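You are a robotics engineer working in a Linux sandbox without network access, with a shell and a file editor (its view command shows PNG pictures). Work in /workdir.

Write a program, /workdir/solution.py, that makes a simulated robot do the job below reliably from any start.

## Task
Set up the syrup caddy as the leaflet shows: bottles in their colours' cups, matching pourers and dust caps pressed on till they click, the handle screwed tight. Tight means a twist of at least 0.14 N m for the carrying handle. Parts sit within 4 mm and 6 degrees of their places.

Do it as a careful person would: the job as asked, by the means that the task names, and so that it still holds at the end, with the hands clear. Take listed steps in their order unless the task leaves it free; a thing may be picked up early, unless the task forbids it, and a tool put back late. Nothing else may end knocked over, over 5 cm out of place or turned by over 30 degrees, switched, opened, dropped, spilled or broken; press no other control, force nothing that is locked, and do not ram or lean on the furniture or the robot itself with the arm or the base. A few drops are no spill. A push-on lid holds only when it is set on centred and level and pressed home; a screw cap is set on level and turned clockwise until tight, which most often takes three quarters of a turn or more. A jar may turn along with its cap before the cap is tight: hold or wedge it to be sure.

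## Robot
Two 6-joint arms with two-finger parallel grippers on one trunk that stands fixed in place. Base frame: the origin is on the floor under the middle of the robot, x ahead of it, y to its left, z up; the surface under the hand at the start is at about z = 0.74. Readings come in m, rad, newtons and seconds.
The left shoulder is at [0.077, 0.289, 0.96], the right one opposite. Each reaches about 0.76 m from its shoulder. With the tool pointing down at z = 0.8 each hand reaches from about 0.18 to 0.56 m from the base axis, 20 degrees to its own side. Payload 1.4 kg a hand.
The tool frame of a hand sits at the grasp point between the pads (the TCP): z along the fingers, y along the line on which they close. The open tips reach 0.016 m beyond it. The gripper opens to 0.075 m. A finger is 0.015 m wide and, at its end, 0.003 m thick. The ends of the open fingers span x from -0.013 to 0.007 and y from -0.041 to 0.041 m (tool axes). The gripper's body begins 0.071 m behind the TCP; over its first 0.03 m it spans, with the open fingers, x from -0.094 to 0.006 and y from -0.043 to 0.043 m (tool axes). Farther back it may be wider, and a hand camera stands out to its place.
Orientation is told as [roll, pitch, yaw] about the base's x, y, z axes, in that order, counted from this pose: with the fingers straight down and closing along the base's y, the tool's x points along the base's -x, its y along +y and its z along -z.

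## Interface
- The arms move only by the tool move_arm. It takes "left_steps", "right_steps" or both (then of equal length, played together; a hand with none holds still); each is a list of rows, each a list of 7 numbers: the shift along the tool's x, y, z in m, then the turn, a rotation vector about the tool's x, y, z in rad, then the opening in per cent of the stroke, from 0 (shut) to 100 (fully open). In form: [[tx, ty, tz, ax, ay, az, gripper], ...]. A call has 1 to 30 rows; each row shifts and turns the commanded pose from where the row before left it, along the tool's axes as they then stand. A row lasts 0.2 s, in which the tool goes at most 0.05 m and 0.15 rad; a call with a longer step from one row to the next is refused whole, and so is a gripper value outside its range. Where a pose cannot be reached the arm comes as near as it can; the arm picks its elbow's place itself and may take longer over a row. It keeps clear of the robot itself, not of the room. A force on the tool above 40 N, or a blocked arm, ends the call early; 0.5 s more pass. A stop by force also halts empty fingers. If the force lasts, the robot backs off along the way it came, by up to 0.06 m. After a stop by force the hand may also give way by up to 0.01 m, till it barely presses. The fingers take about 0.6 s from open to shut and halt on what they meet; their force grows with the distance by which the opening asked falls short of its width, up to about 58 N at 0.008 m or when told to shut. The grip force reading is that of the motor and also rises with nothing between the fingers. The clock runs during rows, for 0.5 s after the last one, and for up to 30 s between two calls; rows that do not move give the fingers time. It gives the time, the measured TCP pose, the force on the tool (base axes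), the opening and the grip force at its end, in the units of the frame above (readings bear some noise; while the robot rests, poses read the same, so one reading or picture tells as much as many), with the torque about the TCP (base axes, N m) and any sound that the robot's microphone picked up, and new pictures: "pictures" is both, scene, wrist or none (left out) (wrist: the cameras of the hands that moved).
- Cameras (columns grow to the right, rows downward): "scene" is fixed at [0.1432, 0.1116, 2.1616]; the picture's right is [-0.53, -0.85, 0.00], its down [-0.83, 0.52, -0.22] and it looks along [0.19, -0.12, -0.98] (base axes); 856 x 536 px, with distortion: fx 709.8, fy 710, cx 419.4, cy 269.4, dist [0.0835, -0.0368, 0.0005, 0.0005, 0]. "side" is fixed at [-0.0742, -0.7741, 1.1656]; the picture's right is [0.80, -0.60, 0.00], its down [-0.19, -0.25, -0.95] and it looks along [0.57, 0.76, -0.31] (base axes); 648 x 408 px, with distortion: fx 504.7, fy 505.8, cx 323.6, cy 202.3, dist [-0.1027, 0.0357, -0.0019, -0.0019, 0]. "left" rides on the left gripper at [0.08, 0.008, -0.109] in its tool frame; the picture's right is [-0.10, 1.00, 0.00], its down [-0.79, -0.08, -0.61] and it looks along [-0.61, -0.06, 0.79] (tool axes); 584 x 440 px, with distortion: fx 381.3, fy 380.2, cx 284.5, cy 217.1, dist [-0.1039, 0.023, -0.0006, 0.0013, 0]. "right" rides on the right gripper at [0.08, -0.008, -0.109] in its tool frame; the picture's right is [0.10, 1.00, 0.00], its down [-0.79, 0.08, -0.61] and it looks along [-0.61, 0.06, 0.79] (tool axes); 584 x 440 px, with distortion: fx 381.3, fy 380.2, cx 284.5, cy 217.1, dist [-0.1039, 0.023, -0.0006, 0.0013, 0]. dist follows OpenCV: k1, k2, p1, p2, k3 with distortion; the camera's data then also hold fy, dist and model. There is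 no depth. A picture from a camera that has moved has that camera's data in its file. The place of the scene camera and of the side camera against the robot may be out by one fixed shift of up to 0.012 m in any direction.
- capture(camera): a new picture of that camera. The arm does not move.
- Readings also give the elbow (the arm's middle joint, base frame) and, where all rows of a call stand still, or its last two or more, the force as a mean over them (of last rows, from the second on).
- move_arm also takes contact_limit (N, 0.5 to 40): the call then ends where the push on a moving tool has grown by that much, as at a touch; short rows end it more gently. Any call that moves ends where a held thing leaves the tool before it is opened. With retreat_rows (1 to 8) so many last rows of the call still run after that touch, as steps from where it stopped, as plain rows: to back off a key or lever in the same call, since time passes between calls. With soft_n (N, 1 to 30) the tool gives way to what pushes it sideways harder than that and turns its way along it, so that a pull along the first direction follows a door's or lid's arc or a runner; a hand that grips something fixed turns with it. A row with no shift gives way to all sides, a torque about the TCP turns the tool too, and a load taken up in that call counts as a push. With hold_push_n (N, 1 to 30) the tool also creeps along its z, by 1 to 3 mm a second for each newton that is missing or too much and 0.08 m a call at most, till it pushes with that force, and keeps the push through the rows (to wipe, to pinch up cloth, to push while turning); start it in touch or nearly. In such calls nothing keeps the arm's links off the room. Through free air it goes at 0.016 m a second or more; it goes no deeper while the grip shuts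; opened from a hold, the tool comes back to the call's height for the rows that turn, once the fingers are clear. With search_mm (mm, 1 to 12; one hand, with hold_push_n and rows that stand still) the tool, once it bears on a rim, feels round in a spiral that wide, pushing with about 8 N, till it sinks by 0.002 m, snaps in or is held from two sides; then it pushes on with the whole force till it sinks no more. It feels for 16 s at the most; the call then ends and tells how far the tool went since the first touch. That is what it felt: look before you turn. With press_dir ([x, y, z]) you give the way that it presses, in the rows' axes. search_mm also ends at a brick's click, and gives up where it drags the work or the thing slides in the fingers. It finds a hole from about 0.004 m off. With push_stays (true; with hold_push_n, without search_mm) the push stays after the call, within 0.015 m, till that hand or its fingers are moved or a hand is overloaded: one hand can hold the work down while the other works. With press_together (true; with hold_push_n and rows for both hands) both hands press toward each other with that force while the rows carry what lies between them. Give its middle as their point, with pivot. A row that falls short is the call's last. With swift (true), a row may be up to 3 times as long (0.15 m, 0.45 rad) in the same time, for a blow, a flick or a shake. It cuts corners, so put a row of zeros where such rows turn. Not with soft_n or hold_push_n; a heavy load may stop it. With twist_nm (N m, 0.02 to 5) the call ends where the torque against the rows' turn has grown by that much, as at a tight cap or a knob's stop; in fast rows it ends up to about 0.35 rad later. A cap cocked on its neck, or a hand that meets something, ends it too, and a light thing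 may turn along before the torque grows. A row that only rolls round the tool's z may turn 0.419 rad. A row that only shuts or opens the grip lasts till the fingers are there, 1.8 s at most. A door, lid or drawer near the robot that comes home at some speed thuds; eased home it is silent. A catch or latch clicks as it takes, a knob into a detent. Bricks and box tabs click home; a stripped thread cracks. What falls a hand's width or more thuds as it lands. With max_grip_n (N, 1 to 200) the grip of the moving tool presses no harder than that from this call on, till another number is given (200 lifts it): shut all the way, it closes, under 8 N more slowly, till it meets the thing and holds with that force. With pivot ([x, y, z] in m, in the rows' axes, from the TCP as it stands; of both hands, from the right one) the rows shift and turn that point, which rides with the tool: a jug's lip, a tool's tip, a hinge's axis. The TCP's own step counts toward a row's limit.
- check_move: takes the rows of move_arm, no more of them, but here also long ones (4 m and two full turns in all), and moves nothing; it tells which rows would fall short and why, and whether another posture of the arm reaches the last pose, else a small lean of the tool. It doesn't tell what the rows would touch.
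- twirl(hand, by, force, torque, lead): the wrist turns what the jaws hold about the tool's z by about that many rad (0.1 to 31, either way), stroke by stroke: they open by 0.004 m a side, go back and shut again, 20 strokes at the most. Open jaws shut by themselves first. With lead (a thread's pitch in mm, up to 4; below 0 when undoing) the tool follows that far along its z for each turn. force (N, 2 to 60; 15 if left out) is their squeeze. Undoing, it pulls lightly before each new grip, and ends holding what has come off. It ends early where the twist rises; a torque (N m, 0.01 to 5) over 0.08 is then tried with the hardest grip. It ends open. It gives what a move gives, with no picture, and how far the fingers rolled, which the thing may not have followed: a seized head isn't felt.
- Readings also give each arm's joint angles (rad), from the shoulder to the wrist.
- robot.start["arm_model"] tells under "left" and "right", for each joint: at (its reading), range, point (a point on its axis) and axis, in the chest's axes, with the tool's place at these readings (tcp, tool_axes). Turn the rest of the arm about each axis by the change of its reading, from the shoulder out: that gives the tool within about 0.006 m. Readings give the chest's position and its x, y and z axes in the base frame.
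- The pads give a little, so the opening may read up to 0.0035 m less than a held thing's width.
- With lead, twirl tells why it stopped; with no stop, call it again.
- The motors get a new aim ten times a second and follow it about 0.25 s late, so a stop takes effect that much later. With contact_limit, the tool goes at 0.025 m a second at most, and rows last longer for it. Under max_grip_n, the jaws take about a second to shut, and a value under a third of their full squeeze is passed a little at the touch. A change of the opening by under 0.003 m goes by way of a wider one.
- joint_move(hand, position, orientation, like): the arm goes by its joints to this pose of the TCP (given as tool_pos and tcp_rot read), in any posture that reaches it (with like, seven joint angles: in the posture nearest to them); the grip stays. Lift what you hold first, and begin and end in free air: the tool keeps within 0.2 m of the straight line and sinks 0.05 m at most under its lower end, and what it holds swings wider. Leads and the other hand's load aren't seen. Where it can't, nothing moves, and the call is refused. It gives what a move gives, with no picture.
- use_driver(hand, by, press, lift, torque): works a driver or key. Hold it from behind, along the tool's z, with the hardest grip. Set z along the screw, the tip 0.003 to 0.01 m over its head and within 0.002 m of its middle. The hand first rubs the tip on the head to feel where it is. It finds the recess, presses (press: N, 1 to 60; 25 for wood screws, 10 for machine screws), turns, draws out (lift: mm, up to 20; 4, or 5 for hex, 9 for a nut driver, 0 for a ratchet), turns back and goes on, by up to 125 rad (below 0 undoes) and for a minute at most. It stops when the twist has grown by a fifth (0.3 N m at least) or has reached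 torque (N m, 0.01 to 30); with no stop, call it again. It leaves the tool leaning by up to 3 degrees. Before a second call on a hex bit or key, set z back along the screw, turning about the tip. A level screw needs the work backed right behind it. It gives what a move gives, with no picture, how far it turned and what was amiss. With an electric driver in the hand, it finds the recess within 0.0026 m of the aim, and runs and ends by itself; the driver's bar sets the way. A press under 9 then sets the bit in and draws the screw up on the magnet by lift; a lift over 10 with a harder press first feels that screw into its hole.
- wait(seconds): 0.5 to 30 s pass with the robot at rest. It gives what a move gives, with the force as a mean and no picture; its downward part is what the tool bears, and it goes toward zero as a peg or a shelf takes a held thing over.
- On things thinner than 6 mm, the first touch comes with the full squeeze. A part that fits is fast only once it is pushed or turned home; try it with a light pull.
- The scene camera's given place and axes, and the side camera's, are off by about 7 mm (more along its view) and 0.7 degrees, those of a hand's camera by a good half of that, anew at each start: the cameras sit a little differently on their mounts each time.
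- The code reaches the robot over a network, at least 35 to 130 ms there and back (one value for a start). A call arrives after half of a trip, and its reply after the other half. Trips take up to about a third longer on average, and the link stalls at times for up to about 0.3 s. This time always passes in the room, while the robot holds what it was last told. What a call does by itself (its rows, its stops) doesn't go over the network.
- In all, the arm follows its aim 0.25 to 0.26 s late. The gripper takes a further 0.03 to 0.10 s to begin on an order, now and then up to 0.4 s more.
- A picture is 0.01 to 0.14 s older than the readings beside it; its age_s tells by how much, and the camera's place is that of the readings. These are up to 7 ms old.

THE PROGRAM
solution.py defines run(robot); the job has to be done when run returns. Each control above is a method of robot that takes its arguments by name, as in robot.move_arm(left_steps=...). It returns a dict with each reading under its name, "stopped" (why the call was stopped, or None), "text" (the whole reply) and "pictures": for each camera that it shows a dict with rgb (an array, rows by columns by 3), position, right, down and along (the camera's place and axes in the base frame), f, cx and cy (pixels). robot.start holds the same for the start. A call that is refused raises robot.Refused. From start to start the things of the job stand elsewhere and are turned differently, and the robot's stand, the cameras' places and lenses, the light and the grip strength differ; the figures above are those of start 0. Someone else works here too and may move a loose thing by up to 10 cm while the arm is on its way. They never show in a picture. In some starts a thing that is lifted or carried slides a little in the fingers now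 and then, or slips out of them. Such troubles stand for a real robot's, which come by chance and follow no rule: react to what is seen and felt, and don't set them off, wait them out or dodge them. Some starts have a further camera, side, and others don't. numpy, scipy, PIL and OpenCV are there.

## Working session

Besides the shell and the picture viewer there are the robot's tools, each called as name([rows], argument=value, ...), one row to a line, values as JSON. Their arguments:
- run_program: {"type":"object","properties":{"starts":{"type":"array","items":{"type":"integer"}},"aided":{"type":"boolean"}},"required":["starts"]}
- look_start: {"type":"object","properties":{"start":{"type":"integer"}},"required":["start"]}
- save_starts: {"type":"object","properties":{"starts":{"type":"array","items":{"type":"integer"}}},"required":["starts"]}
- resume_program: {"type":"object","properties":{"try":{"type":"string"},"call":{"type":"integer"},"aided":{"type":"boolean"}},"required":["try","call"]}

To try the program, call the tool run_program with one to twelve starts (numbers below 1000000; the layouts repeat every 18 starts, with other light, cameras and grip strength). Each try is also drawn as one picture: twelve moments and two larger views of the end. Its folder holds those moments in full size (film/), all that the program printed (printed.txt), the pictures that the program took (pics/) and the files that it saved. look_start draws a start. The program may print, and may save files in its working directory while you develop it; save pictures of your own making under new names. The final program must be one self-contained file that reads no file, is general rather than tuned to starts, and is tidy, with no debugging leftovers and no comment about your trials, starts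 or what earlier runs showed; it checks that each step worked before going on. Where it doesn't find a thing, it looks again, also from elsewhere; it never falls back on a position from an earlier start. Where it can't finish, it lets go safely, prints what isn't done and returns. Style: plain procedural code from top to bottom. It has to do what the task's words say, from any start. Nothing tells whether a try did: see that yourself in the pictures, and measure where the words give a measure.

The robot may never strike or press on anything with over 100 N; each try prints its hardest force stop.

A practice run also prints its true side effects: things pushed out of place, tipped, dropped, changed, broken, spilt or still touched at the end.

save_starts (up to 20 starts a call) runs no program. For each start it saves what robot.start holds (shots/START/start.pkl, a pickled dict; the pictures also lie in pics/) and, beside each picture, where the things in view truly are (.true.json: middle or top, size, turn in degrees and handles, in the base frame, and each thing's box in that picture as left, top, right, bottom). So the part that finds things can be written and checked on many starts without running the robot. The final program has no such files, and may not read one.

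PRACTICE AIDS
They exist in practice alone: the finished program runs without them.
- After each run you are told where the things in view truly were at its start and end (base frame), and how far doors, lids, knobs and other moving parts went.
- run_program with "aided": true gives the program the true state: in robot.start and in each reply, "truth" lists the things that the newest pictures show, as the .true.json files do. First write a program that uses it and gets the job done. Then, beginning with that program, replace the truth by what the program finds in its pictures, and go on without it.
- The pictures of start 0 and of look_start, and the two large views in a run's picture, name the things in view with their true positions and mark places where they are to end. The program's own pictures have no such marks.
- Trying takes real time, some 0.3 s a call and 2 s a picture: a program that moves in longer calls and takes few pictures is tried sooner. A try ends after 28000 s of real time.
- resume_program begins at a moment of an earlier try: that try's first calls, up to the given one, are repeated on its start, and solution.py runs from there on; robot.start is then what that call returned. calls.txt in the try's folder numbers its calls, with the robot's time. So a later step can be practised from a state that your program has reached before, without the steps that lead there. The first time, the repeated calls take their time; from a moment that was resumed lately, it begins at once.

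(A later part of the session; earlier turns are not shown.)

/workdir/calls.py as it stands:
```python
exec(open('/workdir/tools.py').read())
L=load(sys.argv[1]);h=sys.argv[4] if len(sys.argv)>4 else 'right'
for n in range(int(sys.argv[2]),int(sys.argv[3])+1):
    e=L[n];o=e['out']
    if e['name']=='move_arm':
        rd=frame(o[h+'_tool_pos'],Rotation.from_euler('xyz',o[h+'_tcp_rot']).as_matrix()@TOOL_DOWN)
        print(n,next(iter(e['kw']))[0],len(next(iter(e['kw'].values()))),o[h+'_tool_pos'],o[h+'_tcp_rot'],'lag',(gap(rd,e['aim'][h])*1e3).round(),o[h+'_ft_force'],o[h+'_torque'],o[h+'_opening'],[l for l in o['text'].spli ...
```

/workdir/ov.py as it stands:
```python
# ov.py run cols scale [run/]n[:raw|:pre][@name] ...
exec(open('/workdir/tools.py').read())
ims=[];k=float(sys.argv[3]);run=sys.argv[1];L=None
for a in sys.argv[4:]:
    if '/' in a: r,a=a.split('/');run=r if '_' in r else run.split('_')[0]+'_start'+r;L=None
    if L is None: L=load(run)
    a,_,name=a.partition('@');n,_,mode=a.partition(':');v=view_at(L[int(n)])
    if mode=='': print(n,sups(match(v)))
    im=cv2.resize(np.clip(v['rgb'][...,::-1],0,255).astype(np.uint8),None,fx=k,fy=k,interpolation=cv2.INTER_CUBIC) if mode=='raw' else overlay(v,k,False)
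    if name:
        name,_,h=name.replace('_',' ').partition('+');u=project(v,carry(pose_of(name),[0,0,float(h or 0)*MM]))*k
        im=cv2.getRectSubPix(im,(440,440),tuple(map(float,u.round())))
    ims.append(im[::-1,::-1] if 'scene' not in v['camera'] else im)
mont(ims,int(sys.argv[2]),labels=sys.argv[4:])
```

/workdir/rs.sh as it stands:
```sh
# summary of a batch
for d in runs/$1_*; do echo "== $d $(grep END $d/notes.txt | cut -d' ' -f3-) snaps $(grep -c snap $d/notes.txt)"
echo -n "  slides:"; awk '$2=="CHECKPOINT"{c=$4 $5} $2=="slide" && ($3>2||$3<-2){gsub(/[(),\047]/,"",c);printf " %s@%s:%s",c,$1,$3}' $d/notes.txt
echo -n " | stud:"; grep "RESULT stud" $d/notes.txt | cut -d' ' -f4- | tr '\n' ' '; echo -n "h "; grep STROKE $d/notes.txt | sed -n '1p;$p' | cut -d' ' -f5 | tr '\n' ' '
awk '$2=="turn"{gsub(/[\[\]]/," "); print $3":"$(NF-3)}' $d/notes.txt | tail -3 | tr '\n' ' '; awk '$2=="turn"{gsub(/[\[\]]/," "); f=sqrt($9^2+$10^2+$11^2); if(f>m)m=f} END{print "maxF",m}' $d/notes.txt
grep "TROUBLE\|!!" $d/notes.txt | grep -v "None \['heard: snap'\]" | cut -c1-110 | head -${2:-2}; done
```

run_program(starts=[27,28,30,31,32,33,34,35,36,37,38,39])

```text
start 27: the program ran to its end; ended at 1340 s after 1104 calls; force stops 0; side effects: none; picture: runs/017_start27/film.png
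truly, at the start (base frame, m): syrup caddy base middle [0.585, 0.061, 0.762], turned -87.0 degrees; red syrup bottle middle [0.368, 0.307, 0.801], turned -106.0 degrees; green syrup bottle middle [0.623, 0.252, 0.801], turned -103.0 degrees; yellow syrup bottle middle [0.446, 0.462, 0.801], turned -73.0 degrees; blue syrup bottle middle [0.392, 0.146, 0.801], turned -113.0 degrees; purple syrup bottle middle [0.488, 0.295, 0.801], turned -68.0 degrees; red pourer middle [0.537, -0.27, 0.785], turned -66.0 degrees; red dust cap middle [0.532, -0.385, 0.782], turned -66.0 degrees; green pourer middle [0.578, -0.365, 0.785], turned -66.0 degrees; green dust cap middle [0.47, -0.242, 0.782], turned -66.0 degrees; yellow pourer middle [0.495, -0.175, 0.785], turned -66.0 degrees; yellow dust cap middle [0.512, -0.338, 0.782], turned -66.0 degrees; blue pourer middle [0.516, -0.222, 0.785], turned -66.0 degrees; blue dust cap middle [0.449, -0.195, 0.782], turned -66.0 degrees; purple pourer middle [0.557, -0.318, 0.785], turned -66.0 degrees; purple dust cap middle [0.491, -0.29, 0.782], turned -66.0 degrees
truly, at the end (base frame, m): syrup caddy base middle [0.42, 0.002, 0.762], turned -86.0 degrees; red syrup bottle middle [0.352, -0.004, 0.823], turned -155.0 degrees; green syrup bottle middle [0.404, -0.064, 0.823], turned -133.0 degrees; yellow syrup bottle middle [0.478, -0.034, 0.823], turned -135.0 degrees; blue syrup bottle middle [0.473, 0.046, 0.823], turned -120.0 degrees; purple syrup bottle middle [0.396, 0.064, 0.823], turned -103.0 degrees; red pourer middle [0.352, -0.004, 0.899], turned -25.0 degrees; red dust cap middle [0.352, -0.004, 0.928], turned -9.0 degrees; green pourer middle [0.404, -0.064, 0.899], turned -24.0 degrees; green dust cap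 middle [0.404, -0.064, 0.928], turned -40.0 degrees; yellow pourer middle [0.478, -0.034, 0.899], turned -48.0 degrees; yellow dust cap middle [0.478, -0.034, 0.928], turned -21.0 degrees; blue pourer middle [0.473, 0.046, 0.899], turned -39.0 degrees; blue dust cap middle [0.473, 0.046, 0.928], turned -42.0 degrees; purple pourer middle [0.396, 0.064, 0.899], turned 32.0 degrees; purple dust cap middle [0.396, 0.064, 0.928], turned 28.0 degrees
The caddy is set up.

start 28: the program ran to its end; ended at 1329 s after 1099 calls; force stops 0; side effects: none; picture: runs/017_start28/film.png
truly, at the start (base frame, m): syrup caddy base middle [0.607, 0.034, 0.762], turned -123.0 degrees; red syrup bottle middle [0.355, 0.239, 0.801], turned -85.0 degrees; green syrup bottle middle [0.685, 0.231, 0.801], turned -82.0 degrees; yellow syrup bottle middle [0.528, 0.293, 0.801], turned -81.0 degrees; blue syrup bottle middle [0.396, 0.161, 0.801], turned -64.0 degrees; purple syrup bottle middle [0.627, 0.42, 0.801], turned -98.0 degrees; red pourer middle [0.521, -0.278, 0.785], turned -99.0 degrees; red dust cap middle [0.456, -0.373, 0.782], turned -99.0 degrees; green pourer middle [0.505, -0.381, 0.785], turned -99.0 degrees; green dust cap middle [0.48, -0.219, 0.782], turned -99.0 degrees; yellow pourer middle [0.537, -0.175, 0.785], turned -99.0 degrees; yellow dust cap middle [0.464, -0.322, 0.782], turned -99.0 degrees; blue pourer middle [0.529, -0.227, 0.785], turned -99.0 degrees; blue dust cap middle [0.488, -0.168, 0.782], turned -99.0 degrees; purple pourer middle [0.513, -0.329, 0.785], turned -99.0 degrees; purple dust cap middle [0.472, -0.27, 0.782], turned -99.0 degrees
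truly, at the end (base frame, m): syrup caddy base middle [0.416, -0.001, 0.762], turned -123.0 degrees; red syrup bottle middle [0.36, 0.035, 0.823], turned -117.0 degrees; green syrup bottle middle [0.364, -0.044, 0.823], turned -125.0 degrees; yellow syrup bottle middle [0.441, -0.065, 0.823], turned -125.0 degrees; blue syrup bottle middle [0.485, 0.001, 0.823], turned -26.0 degrees; purple syrup bottle middle [0.435, 0.066, 0.823], turned -144.0 degrees; red pourer middle [0.36, 0.035, 0.899], turned -13.0 degrees; red dust cap middle [0.36, 0.035, 0.928], turned -29.0 degrees; green pourer middle [0.364, -0.044, 0.899], turned -49.0 degrees; green dust cap middle [0.364, -0.044, 0.928], turned -71.0 degrees; yellow pourer middle [0.441, -0.065, 0.899], turned -82.0 degrees; yellow dust cap middle [0.441, -0.065, 0.928], turned -66.0 degrees; blue pourer middle [0.485, 0.001, 0.899], turned -64.0 degrees; blue dust cap middle [0.485, 0.001, 0.928], turned -64.0 degrees; purple pourer middle [0.435, 0.066, 0.899], turned -53.0 degrees; purple dust cap middle [0.435, 0.066, 0.928], turned -55.0 degrees
Setback: something holds the right hand off
The caddy is set up.

start 30: the program ran to its end; ended at 1371 s after 1105 calls; force stops 0; side effects: none; picture: runs/017_start30/film.png
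truly, at the start (base frame, m): syrup caddy base middle [0.544, -0.024, 0.762], turned -84.0 degrees; red syrup bottle middle [0.386, 0.162, 0.801], turned -123.0 degrees; green syrup bottle middle [0.65, 0.227, 0.801], turned -99.0 degrees; yellow syrup bottle middle [0.527, 0.359, 0.801], turned -85.0 degrees; blue syrup bottle middle [0.471, 0.144, 0.801], turned -103.0 degrees; purple syrup bottle middle [0.577, 0.263, 0.801], turned -98.0 degrees; red pourer middle [0.439, -0.318, 0.785], turned -85.0 degrees; red dust cap middle [0.399, -0.426, 0.782], turned -85.0 degrees; green pourer middle [0.449, -0.421, 0.785], turned -85.0 degrees; green dust cap middle [0.385, -0.271, 0.782], turned -85.0 degrees; yellow pourer middle [0.43, -0.214, 0.785], turned -85.0 degrees; yellow dust cap middle [0.394, -0.374, 0.782], turned -85.0 degrees; blue pourer middle [0.434, -0.266, 0.785], turned -85.0 degrees; blue dust cap middle [0.38, -0.219, 0.782], turned -85.0 degrees; purple pourer middle [0.444, -0.37, 0.785], turned -85.0 degrees; purple dust cap middle [0.39, -0.322, 0.782], turned -85.0 degrees
truly, at the end (base frame, m): syrup caddy base middle [0.41, -0.004, 0.762], turned -84.0 degrees; red syrup bottle middle [0.344, -0.011, 0.823], turned -148.0 degrees; green syrup bottle middle [0.397, -0.07, 0.823], turned -128.0 degrees; yellow syrup bottle middle [0.47, -0.038, 0.823], turned -134.0 degrees; blue syrup bottle middle [0.461, 0.041, 0.823], turned -110.0 degrees; purple syrup bottle middle [0.382, 0.057, 0.823], turned -152.0 degrees; red pourer middle [0.344, -0.011, 0.899], turned -35.0 degrees; red dust cap middle [0.344, -0.011, 0.928], turned -12.0 degrees; green pourer middle [0.397, -0.07, 0.899], turned 20.0 degrees; green dust cap middle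 [0.397, -0.07, 0.928], turned -56.0 degrees; yellow pourer middle [0.47, -0.038, 0.899], turned -67.0 degrees; yellow dust cap middle [0.47, -0.038, 0.928], turned -47.0 degrees; blue pourer middle [0.461, 0.041, 0.899], turned -50.0 degrees; blue dust cap middle [0.461, 0.041, 0.928], turned -59.0 degrees; purple pourer middle [0.382, 0.057, 0.899], turned 28.0 degrees; purple dust cap middle [0.382, 0.057, 0.928], turned 26.0 degrees
Setback: the blue bottle has shifted in the fingers
The caddy is set up.

start 31: the program ran to its end; ended at 1343 s after 1084 calls; force stops 0; side effects: none; picture: runs/017_start31/film.png
truly, at the start (base frame, m): syrup caddy base middle [0.585, 0.06, 0.762], turned -101.0 degrees; red syrup bottle middle [0.494, 0.316, 0.801], turned -53.0 degrees; green syrup bottle middle [0.609, 0.296, 0.801], turned -64.0 degrees; yellow syrup bottle middle [0.448, 0.47, 0.801], turned -81.0 degrees; blue syrup bottle middle [0.513, 0.23, 0.801], turned -79.0 degrees; purple syrup bottle middle [0.552, 0.413, 0.801], turned -65.0 degrees; red pourer middle [0.563, -0.285, 0.785], turned -107.0 degrees; red dust cap middle [0.485, -0.37, 0.782], turned -107.0 degrees; green pourer middle [0.533, -0.384, 0.785], turned -107.0 degrees; green dust cap middle [0.531, -0.22, 0.782], turned -107.0 degrees; yellow pourer middle [0.594, -0.185, 0.785], turned -107.0 degrees; yellow dust cap middle [0.5, -0.32, 0.782], turned -107.0 degrees; blue pourer middle [0.578, -0.235, 0.785], turned -107.0 degrees; blue dust cap middle [0.546, -0.171, 0.782], turned -107.0 degrees; purple pourer middle [0.548, -0.335, 0.785], turned -107.0 degrees; purple dust cap middle [0.515, -0.27, 0.782], turned -107.0 degrees
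truly, at the end (base frame, m): syrup caddy base middle [0.423, 0.01, 0.762], turned -101.0 degrees; red syrup bottle middle [0.357, 0.023, 0.823], turned -100.0 degrees; green syrup bottle middle [0.392, -0.049, 0.823], turned -105.0 degrees; yellow syrup bottle middle [0.471, -0.039, 0.823], turned -145.0 degrees; blue syrup bottle middle [0.486, 0.04, 0.823], turned -127.0 degrees; purple syrup bottle middle [0.416, 0.079, 0.823], turned -111.0 degrees; red pourer middle [0.357, 0.023, 0.899], turned -61.0 degrees; red dust cap middle [0.357, 0.023, 0.928], turned -61.0 degrees; green pourer middle [0.392, -0.049, 0.899], turned -61.0 degrees; green dust cap middle [0.392, -0.049, 0.928], turned -80.0 degrees; yellow pourer middle [0.471, -0.039, 0.899], turned -88.0 degrees; yellow dust cap middle [0.471, -0.039, 0.928], turned -66.0 degrees; blue pourer middle [0.486, 0.04, 0.899], turned -59.0 degrees; blue dust cap middle [0.486, 0.04, 0.928], turned -59.0 degrees; purple pourer middle [0.416, 0.079, 0.899], turned -3.0 degrees; purple dust cap middle [0.416, 0.079, 0.928], turned -46.0 degrees
The caddy is set up.

start 32: the program ran to its end; ended at 1015 s after 817 calls; force stops 1, the hardest at 53 N; side effects: none; picture: runs/017_start32/film.png
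truly, at the start (base frame, m): syrup caddy base middle [0.631, -0.006, 0.762], turned -97.0 degrees; red syrup bottle middle [0.402, 0.191, 0.801], turned -69.0 degrees; green syrup bottle middle [0.572, 0.259, 0.801], turned -77.0 degrees; yellow syrup bottle middle [0.57, 0.42, 0.801], turned -74.0 degrees; blue syrup bottle middle [0.507, 0.171, 0.801], turned -72.0 degrees; purple syrup bottle middle [0.694, 0.291, 0.801], turned -96.0 degrees; red pourer middle [0.49, -0.282, 0.785], turned -70.0 degrees; red dust cap middle [0.477, -0.397, 0.782], turned -70.0 degrees; green pourer middle [0.525, -0.38, 0.785], turned -70.0 degrees; green dust cap middle [0.425, -0.25, 0.782], turned -70.0 degrees; yellow pourer middle [0.455, -0.184, 0.785], turned -70.0 degrees; yellow dust cap middle [0.46, -0.348, 0.782], turned -70.0 degrees; blue pourer middle [0.472, -0.233, 0.785], turned -70.0 degrees; blue dust cap middle [0.408, -0.201, 0.782], turned -70.0 degrees; purple pourer middle [0.507, -0.331, 0.785], turned -70.0 degrees; purple dust cap middle [0.443, -0.299, 0.782], turned -70.0 degrees
truly, at the end (base frame, m): syrup caddy base middle [0.486, -0.437, 0.785], turned -132.0 degrees; red syrup bottle middle [0.418, -0.407, 0.841], turned -125.0 degrees; green syrup bottle middle [0.409, -0.487, 0.828], turned -155.0 degrees; yellow syrup bottle middle [0.48, -0.516, 0.837], turned -168.0 degrees; blue syrup bottle middle [0.532, -0.461, 0.857], turned -120.0 degrees; purple syrup bottle middle [0.494, -0.39, 0.859], turned -163.0 degrees; red pourer middle [0.394, -0.428, 0.91], turned -61.0 degrees; red dust cap middle [0.384, -0.436, 0.936], turned -46.0 degrees; green pourer middle [0.384, -0.51, 0.896], turned -16.0 degrees; green dust cap middle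 [0.374, -0.518, 0.921], turned -76.0 degrees; yellow pourer middle [0.451, -0.533, 0.905], turned -92.0 degrees; yellow dust cap middle [0.44, -0.539, 0.931], turned -70.0 degrees; blue pourer middle [0.505, -0.483, 0.924], turned -72.0 degrees; blue dust cap middle [0.495, -0.491, 0.95], turned -74.0 degrees; purple pourer middle [0.469, -0.409, 0.929], turned -6.0 degrees; purple dust cap middle [0.459, -0.416, 0.955], turned -10.0 degrees
Setback: the handle's thread has not caught
Setback: the right arm stopped: stopped in row 25 (right hand): the force on the tool passed its limit at 53 N (the readings are from after the stop); the commanded pose is now the measured one
Setback: out of the right arm's reach
Setback: out of the right arm's reach
Setback: out of the right arm's reach
Giving up: too many setbacks
Not fitted: handle

start 33: the program ran to its end; ended at 1390 s after 1117 calls; force stops 0; side effects: none; picture: runs/017_start33/film.png
truly, at the start (base frame, m): syrup caddy base middle [0.537, 0.039, 0.762], turned -80.0 degrees; red syrup bottle middle [0.454, 0.331, 0.801], turned -98.0 degrees; green syrup bottle middle [0.625, 0.233, 0.801], turned -71.0 degrees; yellow syrup bottle middle [0.502, 0.479, 0.801], turned -60.0 degrees; blue syrup bottle middle [0.541, 0.207, 0.801], turned -109.0 degrees; purple syrup bottle middle [0.63, 0.403, 0.801], turned -77.0 degrees; red pourer middle [0.532, -0.253, 0.785], turned -91.0 degrees; red dust cap middle [0.48, -0.356, 0.782], turned -91.0 degrees; green pourer middle [0.53, -0.357, 0.785], turned -91.0 degrees; green dust cap middle [0.484, -0.2, 0.782], turned -91.0 degrees; yellow pourer middle [0.535, -0.149, 0.785], turned -91.0 degrees; yellow dust cap middle [0.481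, -0.304, 0.782], turned -91.0 degrees; blue pourer middle [0.534, -0.201, 0.785], turned -91.0 degrees; blue dust cap middle [0.485, -0.148, 0.782], turned -91.0 degrees; purple pourer middle [0.531, -0.305, 0.785], turned -91.0 degrees; purple dust cap middle [0.482, -0.252, 0.782], turned -91.0 degrees
truly, at the end (base frame, m): syrup caddy base middle [0.431, 0.003, 0.762], turned -80.0 degrees; red syrup bottle middle [0.365, -0.009, 0.823], turned -151.0 degrees; green syrup bottle middle [0.422, -0.065, 0.823], turned -80.0 degrees; yellow syrup bottle middle [0.493, -0.027, 0.823], turned -120.0 degrees; blue syrup bottle middle [0.479, 0.052, 0.823], turned -137.0 degrees; purple syrup bottle middle [0.4, 0.064, 0.823], turned -137.0 degrees; red pourer middle [0.365, -0.009, 0.899], turned -54.0 degrees; red dust cap middle [0.365, -0.009, 0.928], turned -69.0 degrees; green pourer middle [0.422, -0.065, 0.899], turned -48.0 degrees; green dust cap middle [0.422, -0.065, 0.928], turned -71.0 degrees; yellow pourer middle [0.493, -0.027, 0.899], turned -76.0 degrees; yellow dust cap middle [0.493, -0.027, 0.928], turned -58.0 degrees; blue pourer middle [0.479, 0.052, 0.899], turned -57.0 degrees; blue dust cap middle [0.479, 0.052, 0.928], turned -59.0 degrees; purple pourer middle [0.4, 0.064, 0.899], turned 7.0 degrees; purple dust cap middle [0.4, 0.064, 0.928], turned 9.0 degrees
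The caddy is set up.

start 34: the program ran to its end; ended at 1397 s after 1094 calls; force stops 0; side effects: none; picture: runs/017_start34/film.png
truly, at the start (base frame, m): syrup caddy base middle [0.532, -0.041, 0.762], turned -73.0 degrees; red syrup bottle middle [0.393, 0.152, 0.801], turned -103.0 degrees; green syrup bottle middle [0.601, 0.187, 0.801], turned -76.0 degrees; yellow syrup bottle middle [0.467, 0.353, 0.801], turned -68.0 degrees; blue syrup bottle middle [0.528, 0.136, 0.801], turned -71.0 degrees; purple syrup bottle middle [0.582, 0.302, 0.801], turned -53.0 degrees; red pourer middle [0.492, -0.34, 0.785], turned -84.0 degrees; red dust cap middle [0.453, -0.449, 0.782], turned -84.0 degrees; green pourer middle [0.503, -0.443, 0.785], turned -84.0 degrees; green dust cap middle [0.437, -0.293, 0.782], turned -84.0 degrees; yellow pourer middle [0.481, -0.236, 0.785], turned -84.0 degrees; yellow dust cap middle [0.447, -0.397, 0.782], turned -84.0 degrees; blue pourer middle [0.486, -0.288, 0.785], turned -84.0 degrees; blue dust cap middle [0.431, -0.242, 0.782], turned -84.0 degrees; purple pourer middle [0.497, -0.392, 0.785], turned -84.0 degrees; purple dust cap middle [0.442, -0.345, 0.782], turned -84.0 degrees
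truly, at the end (base frame, m): syrup caddy base middle [0.422, 0.004, 0.762], turned -74.0 degrees; red syrup bottle middle [0.358, -0.014, 0.823], turned -127.0 degrees; green syrup bottle middle [0.42, -0.062, 0.823], turned -81.0 degrees; yellow syrup bottle middle [0.487, -0.018, 0.823], turned -113.0 degrees; blue syrup bottle middle [0.464, 0.058, 0.823], turned -89.0 degrees; purple syrup bottle middle [0.385, 0.06, 0.823], turned -96.0 degrees; red pourer middle [0.358, -0.014, 0.899], turned -34.0 degrees; red dust cap middle [0.358, -0.014, 0.928], turned -17.0 degrees; green pourer middle [0.42, -0.062, 0.899], turned 16.0 degrees; green dust cap middle [0.42, -0.062, 0.928], turned -50.0 degrees; yellow pourer middle [0.487, -0.018, 0.899], turned -59.0 degrees; yellow dust cap middle [0.487, -0.018, 0.928], turned -47.0 degrees; blue pourer middle [0.464, 0.058, 0.899], turned -43.0 degrees; blue dust cap middle [0.464, 0.058, 0.928], turned -50.0 degrees; purple pourer middle [0.385, 0.06, 0.899], turned 31.0 degrees; purple dust cap middle [0.385, 0.06, 0.928], turned 26.0 degrees
The caddy is set up.

start 35: the program ran to its end; ended at 1330 s after 1121 calls; force stops 0; side effects: none; picture: runs/017_start35/film.png
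truly, at the start (base frame, m): syrup caddy base middle [0.535, -0.008, 0.762], turned -107.0 degrees; red syrup bottle middle [0.408, 0.283, 0.801], turned -76.0 degrees; green syrup bottle middle [0.677, 0.182, 0.801], turned -73.0 degrees; yellow syrup bottle middle [0.37, 0.374, 0.801], turned -122.0 degrees; blue syrup bottle middle [0.535, 0.212, 0.801], turned -126.0 degrees; purple syrup bottle middle [0.552, 0.31, 0.801], turned -113.0 degrees; red pourer middle [0.473, -0.298, 0.785], turned -66.0 degrees; red dust cap middle [0.469, -0.413, 0.782], turned -66.0 degrees; green pourer middle [0.514, -0.393, 0.785], turned -66.0 degrees; green dust cap middle [0.406, -0.27, 0.782], turned -66.0 degrees; yellow pourer middle [0.431, -0.203, 0.785], turned -66.0 degrees; yellow dust cap middle [0.448, -0.366, 0.782], turned -66.0 degrees; blue pourer middle [0.452, -0.25, 0.785], turned -66.0 degrees; blue dust cap middle [0.385, -0.223, 0.782], turned -66.0 degrees; purple pourer middle [0.494, -0.346, 0.785], turned -66.0 degrees; purple dust cap middle [0.427, -0.318, 0.782], turned -66.0 degrees
truly, at the end (base frame, m): syrup caddy base middle [0.406, 0.002, 0.762], turned -108.0 degrees; red syrup bottle middle [0.342, 0.022, 0.823], turned -108.0 degrees; green syrup bottle middle [0.367, -0.053, 0.823], turned -112.0 degrees; yellow syrup bottle middle [0.446, -0.053, 0.823], turned -175.0 degrees; blue syrup bottle middle [0.471, 0.021, 0.823], turned 173.0 degrees; purple syrup bottle middle [0.408, 0.07, 0.823], turned -141.0 degrees; red pourer middle [0.342, 0.022, 0.899], turned -23.0 degrees; red dust cap middle [0.342, 0.022, 0.928], turned -2.0 degrees; green pourer middle [0.367, -0.053, 0.899], turned 25.0 degrees; green dust cap middle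 [0.367, -0.053, 0.928], turned -34.0 degrees; yellow pourer middle [0.446, -0.053, 0.899], turned -48.0 degrees; yellow dust cap middle [0.446, -0.053, 0.928], turned -24.0 degrees; blue pourer middle [0.471, 0.021, 0.899], turned -42.0 degrees; blue dust cap middle [0.471, 0.021, 0.928], turned -43.0 degrees; purple pourer middle [0.408, 0.07, 0.899], turned 22.0 degrees; purple dust cap middle [0.408, 0.07, 0.928], turned 6.0 degrees
The caddy is set up.

start 36: the program ran to its end; ended at 1538 s after 1201 calls; force stops 0; side effects: none; picture: runs/017_start36/film.png
truly, at the start (base frame, m): syrup caddy base middle [0.588, 0.07, 0.762], turned -91.0 degrees; red syrup bottle middle [0.475, 0.231, 0.801], turned -84.0 degrees; green syrup bottle middle [0.622, 0.26, 0.801], turned -94.0 degrees; yellow syrup bottle middle [0.468, 0.339, 0.801], turned -102.0 degrees; blue syrup bottle middle [0.552, 0.223, 0.801], turned -91.0 degrees; purple syrup bottle middle [0.664, 0.351, 0.801], turned -118.0 degrees; red pourer middle [0.538, -0.252, 0.785], turned -78.0 degrees; red dust cap middle [0.511, -0.364, 0.782], turned -78.0 degrees; green pourer middle [0.56, -0.354, 0.785], turned -78.0 degrees; green dust cap middle [0.479, -0.211, 0.782], turned -78.0 degrees; yellow pourer middle [0.517, -0.15, 0.785], turned -78.0 degrees; yellow dust cap middle [0.5, -0.313, 0.782], turned -78.0 degrees; blue pourer middle [0.527, -0.201, 0.785], turned -78.0 degrees; blue dust cap middle [0.468, -0.16, 0.782], turned -78.0 degrees; purple pourer middle [0.549, -0.303, 0.785], turned -78.0 degrees; purple dust cap middle [0.489, -0.262, 0.782], turned -78.0 degrees
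truly, at the end (base frame, m): syrup caddy base middle [0.424, 0.011, 0.762], turned -86.0 degrees; red syrup bottle middle [0.356, 0.006, 0.823], turned -119.0 degrees; green syrup bottle middle [0.407, -0.056, 0.823], turned -112.0 degrees; yellow syrup bottle middle [0.481, -0.026, 0.823], turned -148.0 degrees; blue syrup bottle middle [0.477, 0.055, 0.823], turned -125.0 degrees; purple syrup bottle middle [0.4, 0.074, 0.823], turned 178.0 degrees; red pourer middle [0.356, 0.006, 0.899], turned -34.0 degrees; red dust cap middle [0.356, 0.006, 0.928], turned -25.0 degrees; green pourer middle [0.407, -0.056, 0.899], turned 20.0 degrees; green dust cap middle [0.407, -0.056, 0.928], turned -56.0 degrees; yellow pourer middle [0.481, -0.026, 0.899], turned -66.0 degrees; yellow dust cap middle [0.481, -0.026, 0.928], turned -46.0 degrees; blue pourer middle [0.477, 0.055, 0.899], turned -49.0 degrees; blue dust cap middle [0.477, 0.055, 0.928], turned -58.0 degrees; purple pourer middle [0.4, 0.074, 0.899], turned 25.0 degrees; purple dust cap middle [0.4, 0.074, 0.928], turned 24.0 degrees
Setback: the right arm stopped: stopped in row 13 (right hand): the held thing left the tool; the commanded pose is now the measured one
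Setback: the fingers missed the purple pourer
Setback: the purple pourer won't go home
The caddy is set up.

start 37: the program ran to its end; ended at 1333 s after 1114 calls; force stops 0; side effects: none; picture: runs/017_start37/film.png
truly, at the start (base frame, m): syrup caddy base middle [0.595, 0.023, 0.762], turned -87.0 degrees; red syrup bottle middle [0.491, 0.352, 0.801], turned -67.0 degrees; green syrup bottle middle [0.633, 0.294, 0.801], turned -87.0 degrees; yellow syrup bottle middle [0.364, 0.298, 0.801], turned -105.0 degrees; blue syrup bottle middle [0.562, 0.254, 0.801], turned -120.0 degrees; purple syrup bottle middle [0.684, 0.4, 0.801], turned -58.0 degrees; red pourer middle [0.491, -0.253, 0.785], turned -97.0 degrees; red dust cap middle [0.428, -0.351, 0.782], turned -97.0 degrees; green pourer middle [0.478, -0.357, 0.785], turned -97.0 degrees; green dust cap middle [0.447, -0.196, 0.782], turned -97.0 degrees; yellow pourer middle [0.503, -0.15, 0.785], turned -97.0 degrees; yellow dust cap middle [0.435, -0.299, 0.782], turned -97.0 degrees; blue pourer middle [0.497, -0.202, 0.785], turned -97.0 degrees; blue dust cap middle [0.454, -0.144, 0.782], turned -97.0 degrees; purple pourer middle [0.484, -0.305, 0.785], turned -97.0 degrees; purple dust cap middle [0.441, -0.247, 0.782], turned -97.0 degrees
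truly, at the end (base frame, m): syrup caddy base middle [0.43, 0.015, 0.762], turned -87.0 degrees; red syrup bottle middle [0.363, 0.012, 0.823], turned -119.0 degrees; green syrup bottle middle [0.412, -0.05, 0.823], turned -108.0 degrees; yellow syrup bottle middle [0.486, -0.023, 0.823], turned -142.0 degrees; blue syrup bottle middle [0.484, 0.057, 0.823], turned -157.0 degrees; purple syrup bottle middle [0.406, 0.079, 0.823], turned -126.0 degrees; red pourer middle [0.363, 0.012, 0.899], turned -57.0 degrees; red dust cap middle [0.363, 0.012, 0.928], turned -66.0 degrees; green pourer middle [0.412, -0.05, 0.899], turned -53.0 degrees; green dust cap middle [0.412, -0.05, 0.928], turned -77.0 degrees; yellow pourer middle [0.486, -0.023, 0.899], turned -82.0 degrees; yellow dust cap middle [0.486, -0.023, 0.928], turned -64.0 degrees; blue pourer middle [0.484, 0.057, 0.899], turned -59.0 degrees; blue dust cap middle [0.484, 0.057, 0.928], turned -55.0 degrees; purple pourer middle [0.406, 0.079, 0.899], turned 10.0 degrees; purple dust cap middle [0.406, 0.079, 0.928], turned 9.0 degrees
The caddy is set up.

start 38: the program ran to its end; ended at 1394 s after 1080 calls; force stops 0; side effects: none; picture: runs/017_start38/film.png
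truly, at the start (base frame, m): syrup caddy base middle [0.579, 0.066, 0.762], turned -79.0 degrees; red syrup bottle middle [0.481, 0.334, 0.801], turned -70.0 degrees; green syrup bottle middle [0.686, 0.261, 0.801], turned -112.0 degrees; yellow syrup bottle middle [0.407, 0.307, 0.801], turned -109.0 degrees; blue syrup bottle middle [0.595, 0.28, 0.801], turned -116.0 degrees; purple syrup bottle middle [0.649, 0.374, 0.801], turned -118.0 degrees; red pourer middle [0.506, -0.248, 0.785], turned -108.0 degrees; red dust cap middle [0.426, -0.331, 0.782], turned -108.0 degrees; green pourer middle [0.473, -0.347, 0.785], turned -108.0 degrees; green dust cap middle [0.474, -0.183, 0.782], turned -108.0 degrees; yellow pourer middle [0.538, -0.149, 0.785], turned -108.0 degrees; yellow dust cap middle [0.442, -0.282, 0.782], turned -108.0 degrees; blue pourer middle [0.522, -0.199, 0.785], turned -108.0 degrees; blue dust cap middle [0.491, -0.134, 0.782], turned -108.0 degrees; purple pourer middle [0.489, -0.297, 0.785], turned -108.0 degrees; purple dust cap middle [0.458, -0.232, 0.782], turned -108.0 degrees
truly, at the end (base frame, m): syrup caddy base middle [0.414, 0.014, 0.762], turned -77.0 degrees; red syrup bottle middle [0.348, -0.001, 0.823], turned -120.0 degrees; green syrup bottle middle [0.409, -0.053, 0.823], turned -147.0 degrees; yellow syrup bottle middle [0.477, -0.011, 0.823], turned -146.0 degrees; blue syrup bottle middle [0.458, 0.065, 0.823], turned -152.0 degrees; purple syrup bottle middle [0.378, 0.074, 0.823], turned -172.0 degrees; red pourer middle [0.348, -0.001, 0.899], turned -68.0 degrees; red dust cap middle [0.348, -0.001, 0.928], turned -64.0 degrees; green pourer middle [0.409, -0.053, 0.899], turned -66.0 degrees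; green dust cap middle [0.409, -0.053, 0.928], turned -89.0 degrees; yellow pourer middle [0.477, -0.011, 0.899], turned -93.0 degrees; yellow dust cap middle [0.477, -0.011, 0.928], turned -64.0 degrees; blue pourer middle [0.458, 0.065, 0.899], turned -56.0 degrees; blue dust cap middle [0.458, 0.065, 0.928], turned -98.0 degrees; purple pourer middle [0.378, 0.074, 0.899], turned -7.0 degrees; purple dust cap middle [0.378, 0.074, 0.928], turned -9.0 degrees
The caddy is set up.

start 39: the program ran to its end; ended at 1354 s after 1065 calls; force stops 0; side effects: none; picture: runs/017_start39/film.png
truly, at the start (base frame, m): syrup caddy base middle [0.616, 0.039, 0.762], turned -93.0 degrees; red syrup bottle middle [0.42, 0.274, 0.801], turned -78.0 degrees; green syrup bottle middle [0.618, 0.258, 0.801], turned -109.0 degrees; yellow syrup bottle middle [0.483, 0.435, 0.801], turned -101.0 degrees; blue syrup bottle middle [0.549, 0.249, 0.801], turned -100.0 degrees; purple syrup bottle middle [0.545, 0.351, 0.801], turned -82.0 degrees; red pourer middle [0.508, -0.258, 0.785], turned -95.0 degrees; red dust cap middle [0.45, -0.358, 0.782], turned -95.0 degrees; green pourer middle [0.5, -0.362, 0.785], turned -95.0 degrees; green dust cap middle [0.463, -0.202, 0.782], turned -95.0 degrees; yellow pourer middle [0.517, -0.155, 0.785], turned -95.0 degrees; yellow dust cap middle [0.454, -0.306, 0.782], turned -95.0 degrees; blue pourer middle [0.513, -0.206, 0.785], turned -95.0 degrees; blue dust cap middle [0.468, -0.15, 0.782], turned -95.0 degrees; purple pourer middle [0.504, -0.31, 0.785], turned -95.0 degrees; purple dust cap middle [0.459, -0.254, 0.782], turned -95.0 degrees
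truly, at the end (base frame, m): syrup caddy base middle [0.422, 0.005, 0.762], turned -92.0 degrees; red syrup bottle middle [0.356, 0.007, 0.823], turned -119.0 degrees; green syrup bottle middle [0.401, -0.058, 0.823], turned -132.0 degrees; yellow syrup bottle middle [0.478, -0.037, 0.823], turned -158.0 degrees; blue syrup bottle middle [0.48, 0.042, 0.823], turned -174.0 degrees; purple syrup bottle middle [0.403, 0.071, 0.823], turned -75.0 degrees; red pourer middle [0.356, 0.007, 0.899], turned -54.0 degrees; red dust cap middle [0.356, 0.007, 0.928], turned -63.0 degrees; green pourer middle [0.401, -0.058, 0.899], turned -51.0 degrees; green dust cap middle [0.401, -0.058, 0.928], turned -72.0 degrees; yellow pourer middle [0.478, -0.037, 0.899], turned -80.0 degrees; yellow dust cap middle [0.478, -0.037, 0.928], turned -62.0 degrees; blue pourer middle [0.48, 0.042, 0.899], turned -58.0 degrees; blue dust cap middle [0.48, 0.042, 0.928], turned -59.0 degrees; purple pourer middle [0.403, 0.071, 0.899], turned 12.0 degrees; purple dust cap middle [0.403, 0.071, 0.928], turned 11.0 degrees
The caddy is set up.
```

```bash
cd /workdir; bash rs.sh 017 0 | grep -v "^==" | cut -c1-200; grep -a -B22 -A14 "thread has not" runs/017_start32/notes.txt | grep -v TRUTH | cut -c1-170; for s in 27 28 30 31 33 34; do grep -a " pull " runs/017_start$s/notes.txt | awk '{printf "%s/%s ", $3, $NF}'; echo; done
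```

```text
  slides: | stud:[1.5 0.9 4. ] h 3.6 3.0 1432:0.33 1440:0.43 1448:0.45 maxF 6.30079
  slides: | stud:[ 0.1 -0.9  6.5] h 3.6 1.2 1432:0.38 1440:0.77 1448:0.77 maxF 7.52396
  slides: @136:24.0 | stud:[-0.3 -0.2  5.3] h 4.5 1.4 1432:0.19 1440:0.73 1448:0.86 maxF 7.40608
  slides: yellowpourer@357:-3.0 | stud:[-1.2 -0.6  6.1] h 4.3 1.4 1448:0.25 1456:0.43 1464:0.55 maxF 8.23893
  slides: @146:3.0 | stud:[-0.7  0.2  5. ] h 72:0.01 80:0.03 88:0.05 maxF 5.26308
  slides: | stud:[-0.3  0.2  4.1] h 4.2 1.4 1432:0.23 1440:0.63 1448:0.58 maxF 7.74403
  slides: @57:15.0 | stud:[1.4 0.2 3.4] h 3.7 1.5 1424:0.28 1432:0.71 1440:0.74 maxF 7.96555
  slides: | stud:[1.4 0.7 3.7] h 4.5 3.0 1432:0.2 1440:0.51 1448:0.55 maxF 8.00625
  slides: redpourer@516:-3.0 | stud:[1.2 0.1 4.8] h 4.3 1.6 1448:0.27 1456:0.47 1464:0.55 maxF 8.75557
  slides: | stud:[-0.4 -0.7  5.3] h 4.0 1.3 1448:0.23 1456:0.74 1464:0.85 maxF 8.12712
  slides: greencap@628:-3.0 | stud:[ 0.2 -1.   4.8] h 4.0 1.4 1440:0.22 1448:0.67 1456:0.71 maxF 7.02851
  slides: @97:12.0 | stud:[0.7 0.6 4.5] h 4.0 3.0 1432:0.22 1440:0.74 1448:0.67 maxF 7.33757
771   lower [-0.4 -0.5  5.7] tilt 0.1 push 3.7 F [3.  1.9 2.4] lag [ -1.7   4.2   0.4   2.3 -11.1  10.8] 0.0326
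772   lower [-0.7  0.2  5. ] tilt 0.1 push 4.4 F [ 0.4 -0.6  3.1] lag [ -2.5   1.7  -2.8 -11.7  -3.8   8.4] 0.0326
772 RESULT stud [-0.7  0.2  5. ]
772 CHECKPOINT in nut
772 way left 0 [[0.25, 0.42, 1.03]]
774 turn 0 [-0.1  0.7  5.1] tilt 0.0 [ 1.  -1.9  4.2] [0.22 0.   0.04] lag 3 0.0326
775 turn 8 [-0.3  0.6  5.3] tilt 0.1 [ 1.3 -0.4  3.3] [-0.14  0.32  0.01] lag 6 0.0326
776 turn 16 [0.2 0.6 5.5] tilt 0.2 [-0.9 -1.5  3.5] [ 0.11 -0.05  0.08] lag -1 0.0326
777 turn 24 [0.  0.7 5.6] tilt 0.1 [ 2.7 -0.4  4.5] [-0.12  0.44  0.03] lag -3 0.0326
778 turn 32 [0.7 0.  5.6] tilt 0.3 [-1.  -0.7  1. ] [ 0.12 -0.04  0.02] lag -8 0.0326
779 turn 40 [0.3 0.3 5.4] tilt 0.3 [1.3 0.  4.1] [-0.1   0.31  0.05] lag -3 0.0326
780 turn 48 [0.8 0.  5.6] tilt 0.2 [-2.  -1.6 -1.2] [0.02 0.06 0.02] lag -5 0.0326
781 turn 56 [0.7 0.1 4.8] tilt 0.3 [-1.8 -3.   3.3] [-0.05  0.32  0.04] lag -11 0.0326
782 turn 64 [ 1.  -0.3  4.8] tilt 0.3 [-3.5 -3.1  1.4] [ 0.32 -0.1   0.08] lag -4 0.0326
783 turn 72 [ 0.6 -0.7  4.8] tilt 0.4 [-2.2 -1.5  1.2] [0.07 0.09 0.01] lag -8 0.0326
784 turn 80 [ 0.5 -0.1  4.6] tilt 0.6 [-2.  -1.7  3.6] [0.18 0.13 0.03] lag -2 0.0326
785 turn 88 [ 0.3 -0.6  4.7] tilt 0.5 [-0.9 -0.7  4. ] [0.05 0.26 0.05] lag -12 0.0326
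786 pull 1.2 [1.8 2.6 3.3]
787 pull 1.9 [ 2.2  2.9 -0.7]
788 pull 2.4 [ 0.2 -0.2 -5.1]
789 pull 3.2 [ 1.7  1.9 -6.4]
790 pull 4.2 [ -1.6  -1.1 -17.3]
790 TROUBLE the handle's thread has not caught
795    slide 0.0 0263000000000000000000000000
795    look right 0.2s bBot1 yBot0 Cad0 bCap0 gCap0 pCap2 yCap0 bCup0 Han7 bPou0 gPou0 pPou2 yPou0
795 rod right camera [-0.4  0. ] [ 93. 168.] 0.58 0.45
795    in hand [3.2 0.1 9.4] -30.7
795 way right 0.27 [[0.349, -0.045, 1.016], [0.365, -0.077, 1.076], [0.243, -0.367, 0.993], [0.25, -0.42, 1.03]]
796    !! stopped in row 25 (right hand): the force on the tool passed its limit at 53 N (the readings are from after the stop); the commanded pose is now the measured on
796 TROUBLE the right arm stopped: stopped in row 25 (right hand): the force on the tool passed its limit at 53 N (the readings are from after the stop); the commanded po
798 TROUBLE out of the right arm's reach
800 TROUBLE out of the right arm's reach
802 TROUBLE out of the right arm's reach
803 CHECKPOINT clear_away ()
803 way right 0.05 [[0.53, -0.438, 1.038]]
806    look right 0.1s Han0
1.1/0.9] 2.0/-0.2] 2.8/-3.6] 3.5/-13.4] 
0.9/-1.7] 1.8/-2.7] 2.4/-9.6] 
1.0/1.2] 1.5/0.2] 2.2/-11.8] 
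0.9/4.9] 1.8/-0.4] 2.3/-3.2] 3.1/-10.8] 
0.8/4.2] 1.6/-5.9] 2.5/-6.9] 3.2/-12.9] 
1.0/-2.8] 1.7/-1.8] 2.6/-6.5] 3.2/-13.6] 
```

```bash
cd /workdir && grep -a -B5 -A1 "holds the right" runs/017_start28/notes.txt | grep -v TRUTH | cut -c1-170; n=$(grep -a "holds the right" runs/017_start28/notes.txt | cut -d' ' -f1); python3 calls.py 017_start28 $((n-6)) $n; grep -a -B5 -A8 "has shifted" runs/017_start30/notes.txt | grep -v TRUTH | cut -c1-150
```

```text
28 lean green cup (25, 37, 16)
28 way right 0 [[0.535, -0.021, 0.86]]
31    look right 0.3s gBot5 pBot2 yBot6 Cad7 bCup8 gCup9 pCup8 rCup8 yCup8
34    look right 0.2s gBot6 yBot6 Cad0 bCup0 gCup0 pCup0 rCup0 yCup0
36 TROUBLE something holds the right hand off
38 way right 0 [[0.482, -0.053, 1.03], [0.25, -0.42, 1.03], [0.25, -0.42, 1.03]]
32 r 10 [0.5519, -0.0073, 0.8037] [0.038, -0.462, 0.58] lag [ 0. -0. -4.  7.  5.  2.] [-0.2, 0.0, 7.4] [-0.23, -0.14, -0.1] 0.0752 []
35 r 3 [0.5523, -0.0087, 0.8018] [0.035, -0.461, 0.578] lag [ -1.   2. -10.  16.  11.   8.] [-1.5, -1.0, 14.5] [-0.54, -0.25, -0.14] 0.0752 []
36 r 3 [0.5522, -0.0092, 0.8002] [0.033, -0.464, 0.577] lag [ -2.   4. -14.  25.  21.  15.] [-5.2, -1.3, 19.2] [-0.65, -0.37, -0.26] 0.0749 []
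132 gripped blue bottle 0.042 [-1.  -0.5 -0.7  3.1 -0.8 -0.4]
136    slide 24.0 0000000000000000013300000000
136    look left  0.2s bBot5 pBot7 rBot3 yBot6 Cad9 bCup8 pCup8 yCup8
136    in hand [ 9.8 -0.1 35.7] -18.9
136 TROUBLE the blue bottle has shifted in the fingers
141    slide 0.0 1252100000000000000000011000
141    look left  0.2s bBot4 pBot6 yBot6 Cad9 bCup9 pCup8 yCup8
141    in hand [ 9.3 -0.2 37.5] -19.4
141 way left 0 [[0.467, 0.149, 0.861]]
144    look left  0.3s bBot5 pBot7 rBot1 yBot7 Cad9 bCup9 pCup8 yCup9
145   lower [ 0.1 -0.3 23.6] tilt 0.3 push 0.9 F [ 0.1 -0.3 -1. ] lag [  2.1  -0.7   1.5   3.1 -11.    2. ] 0.0418
146   lower [-0.3  0.1 21.3] tilt 0.3 push -0.6 F [ 0.5 -0.1 -2. ] lag [  2.3  -1.1   1.3   5.2 -12.2   1.6] 0.0418
```

```bash
cd /workdir && python3 ov.py 017_start28 2 1 31 34:pre 34 $(grep -a "look right" runs/017_start28/notes.txt | sed -n 6p | cut -d' ' -f1); grep -a "^3[89] \|^4[0-9] \|^5[0-9] " runs/017_start28/notes.txt | grep -v "TRUTH\|bottle" | cut -c1-150 | head -20; python3 calls.py 017_start28 42 52
```

```text
31 gBot5 pBot2 yBot6 Cad7 bCup8 gCup9 pCup8 rCup8 yCup8
34 gBot6 yBot6 Cad0 bCup0 gCup0 pCup0 rCup0 yCup0
47 gBot7 yBot6 Cad8 bCup7 gCup7 pCup5 rCup6
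38 way right 0 [[0.482, -0.053, 1.03], [0.25, -0.42, 1.03], [0.25, -0.42, 1.03]]
41 again caddy 0.93 [ 48. -20.   0.  -0.  -0.  35.]
41 again rack 1.55 [1. 2. 0. 0. 0. 0.]
41    look scene 0.2s Cad7 bCap9 gCap9 pCap9 rCap9 yCap9 bCup8 gCup7 pCup8 rCup8 yCup9 Han9 bPou4 gPou6 pPou4 rPou7 yPou3 Sle9
41 lean red cup (40, 57, 10)
41 way right 0 [[0.577, 0.016, 0.852]]
44    look right 0.3s gBot6 yBot6 Cad9 bCup6 gCup9 pCup7 rCup8 yCup7
47    look right 0.3s gBot7 yBot6 Cad8 bCup7 gCup7 pCup5 rCup6
49 settled 2 [-0.4 -0.4 -0.1  2.1 -0.3  1.2]
50 gripped red cup 0.0549 [ 0.7  0.2 -0.2  5.5 -1.7 -4.5]
55 way right 0 [[0.25, -0.42, 1.03]]
58 again caddy 0.89 [  5.   0.   0.   0.   0. -35.]
58 again rack 1.58 [-0.  1.  0.  0.  0. -0.]
58    look scene 0.2s bCap9 gCap9 pCap9 rCap9 yCap9 bCup8 gCup7 pCup8 rCup8 yCup9 Han9 bPou4 gPou6 pPou4 rPou7 yPou4 Sle9
58 caddy off spot [11.3 -0.6  0. ]
58 way left 0 [[0.509, 0.289, 0.886]]
42 r 16 [0.5768, 0.0161, 0.8634] [0.047, -0.735, 0.923] lag [ 0.  2. -0. -3.  9.  8.] [-2.7, -1.7, -0.9] [0.0, -0.07, -0.06] 0.0751 []
45 r 10 [0.5931, 0.0458, 0.7984] [0.061, -0.729, 0.928] lag [ 0. -0. -2. -3.  0. -6.] [0.0, 0.2, 0.8] [-0.02, 0.02, 0.0] 0.0751 []
48 r 2 [0.5907, 0.046, 0.7913] [0.066, -0.723, 0.92] lag [ 2.  1.  2.  1. -7. -9.] [2.1, 0.7, -0.4] [-0.01, 0.03, 0.0] 0.0751 []
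49 r 2 [0.5921, 0.0477, 0.794] [0.061, -0.728, 0.918] lag [ 1. -0.  1.  2. -6. -7.] [0.6, -0.3, 0.8] [0.0, -0.01, 0.0] 0.0751 []
50 r 2 [0.5925, 0.0474, 0.7937] [0.065, -0.735, 0.912] lag [ 1.  0.  1. -5. -4. -4.] [-2.4, 0.0, 0.2] [0.05, -0.02, -0.03] 0.0549 []
51 r 30 [0.3646, 0.0394, 0.7929] [0.08, -0.747, 0.885] lag [-20.  -2.  -2. -18.   9.  18.] [4.7, 1.0, -0.7] [0.33, 0.41, 0.0] 0.0548 []
52 r 3 [0.3487, 0.039, 0.7929] [0.079, -0.749, 0.888] lag [ -4.  -2.  -2. -19.  11.  16.] [6.5, 0.9, 0.2] [0.22, 0.41, 0.1] 0.0548 []
```

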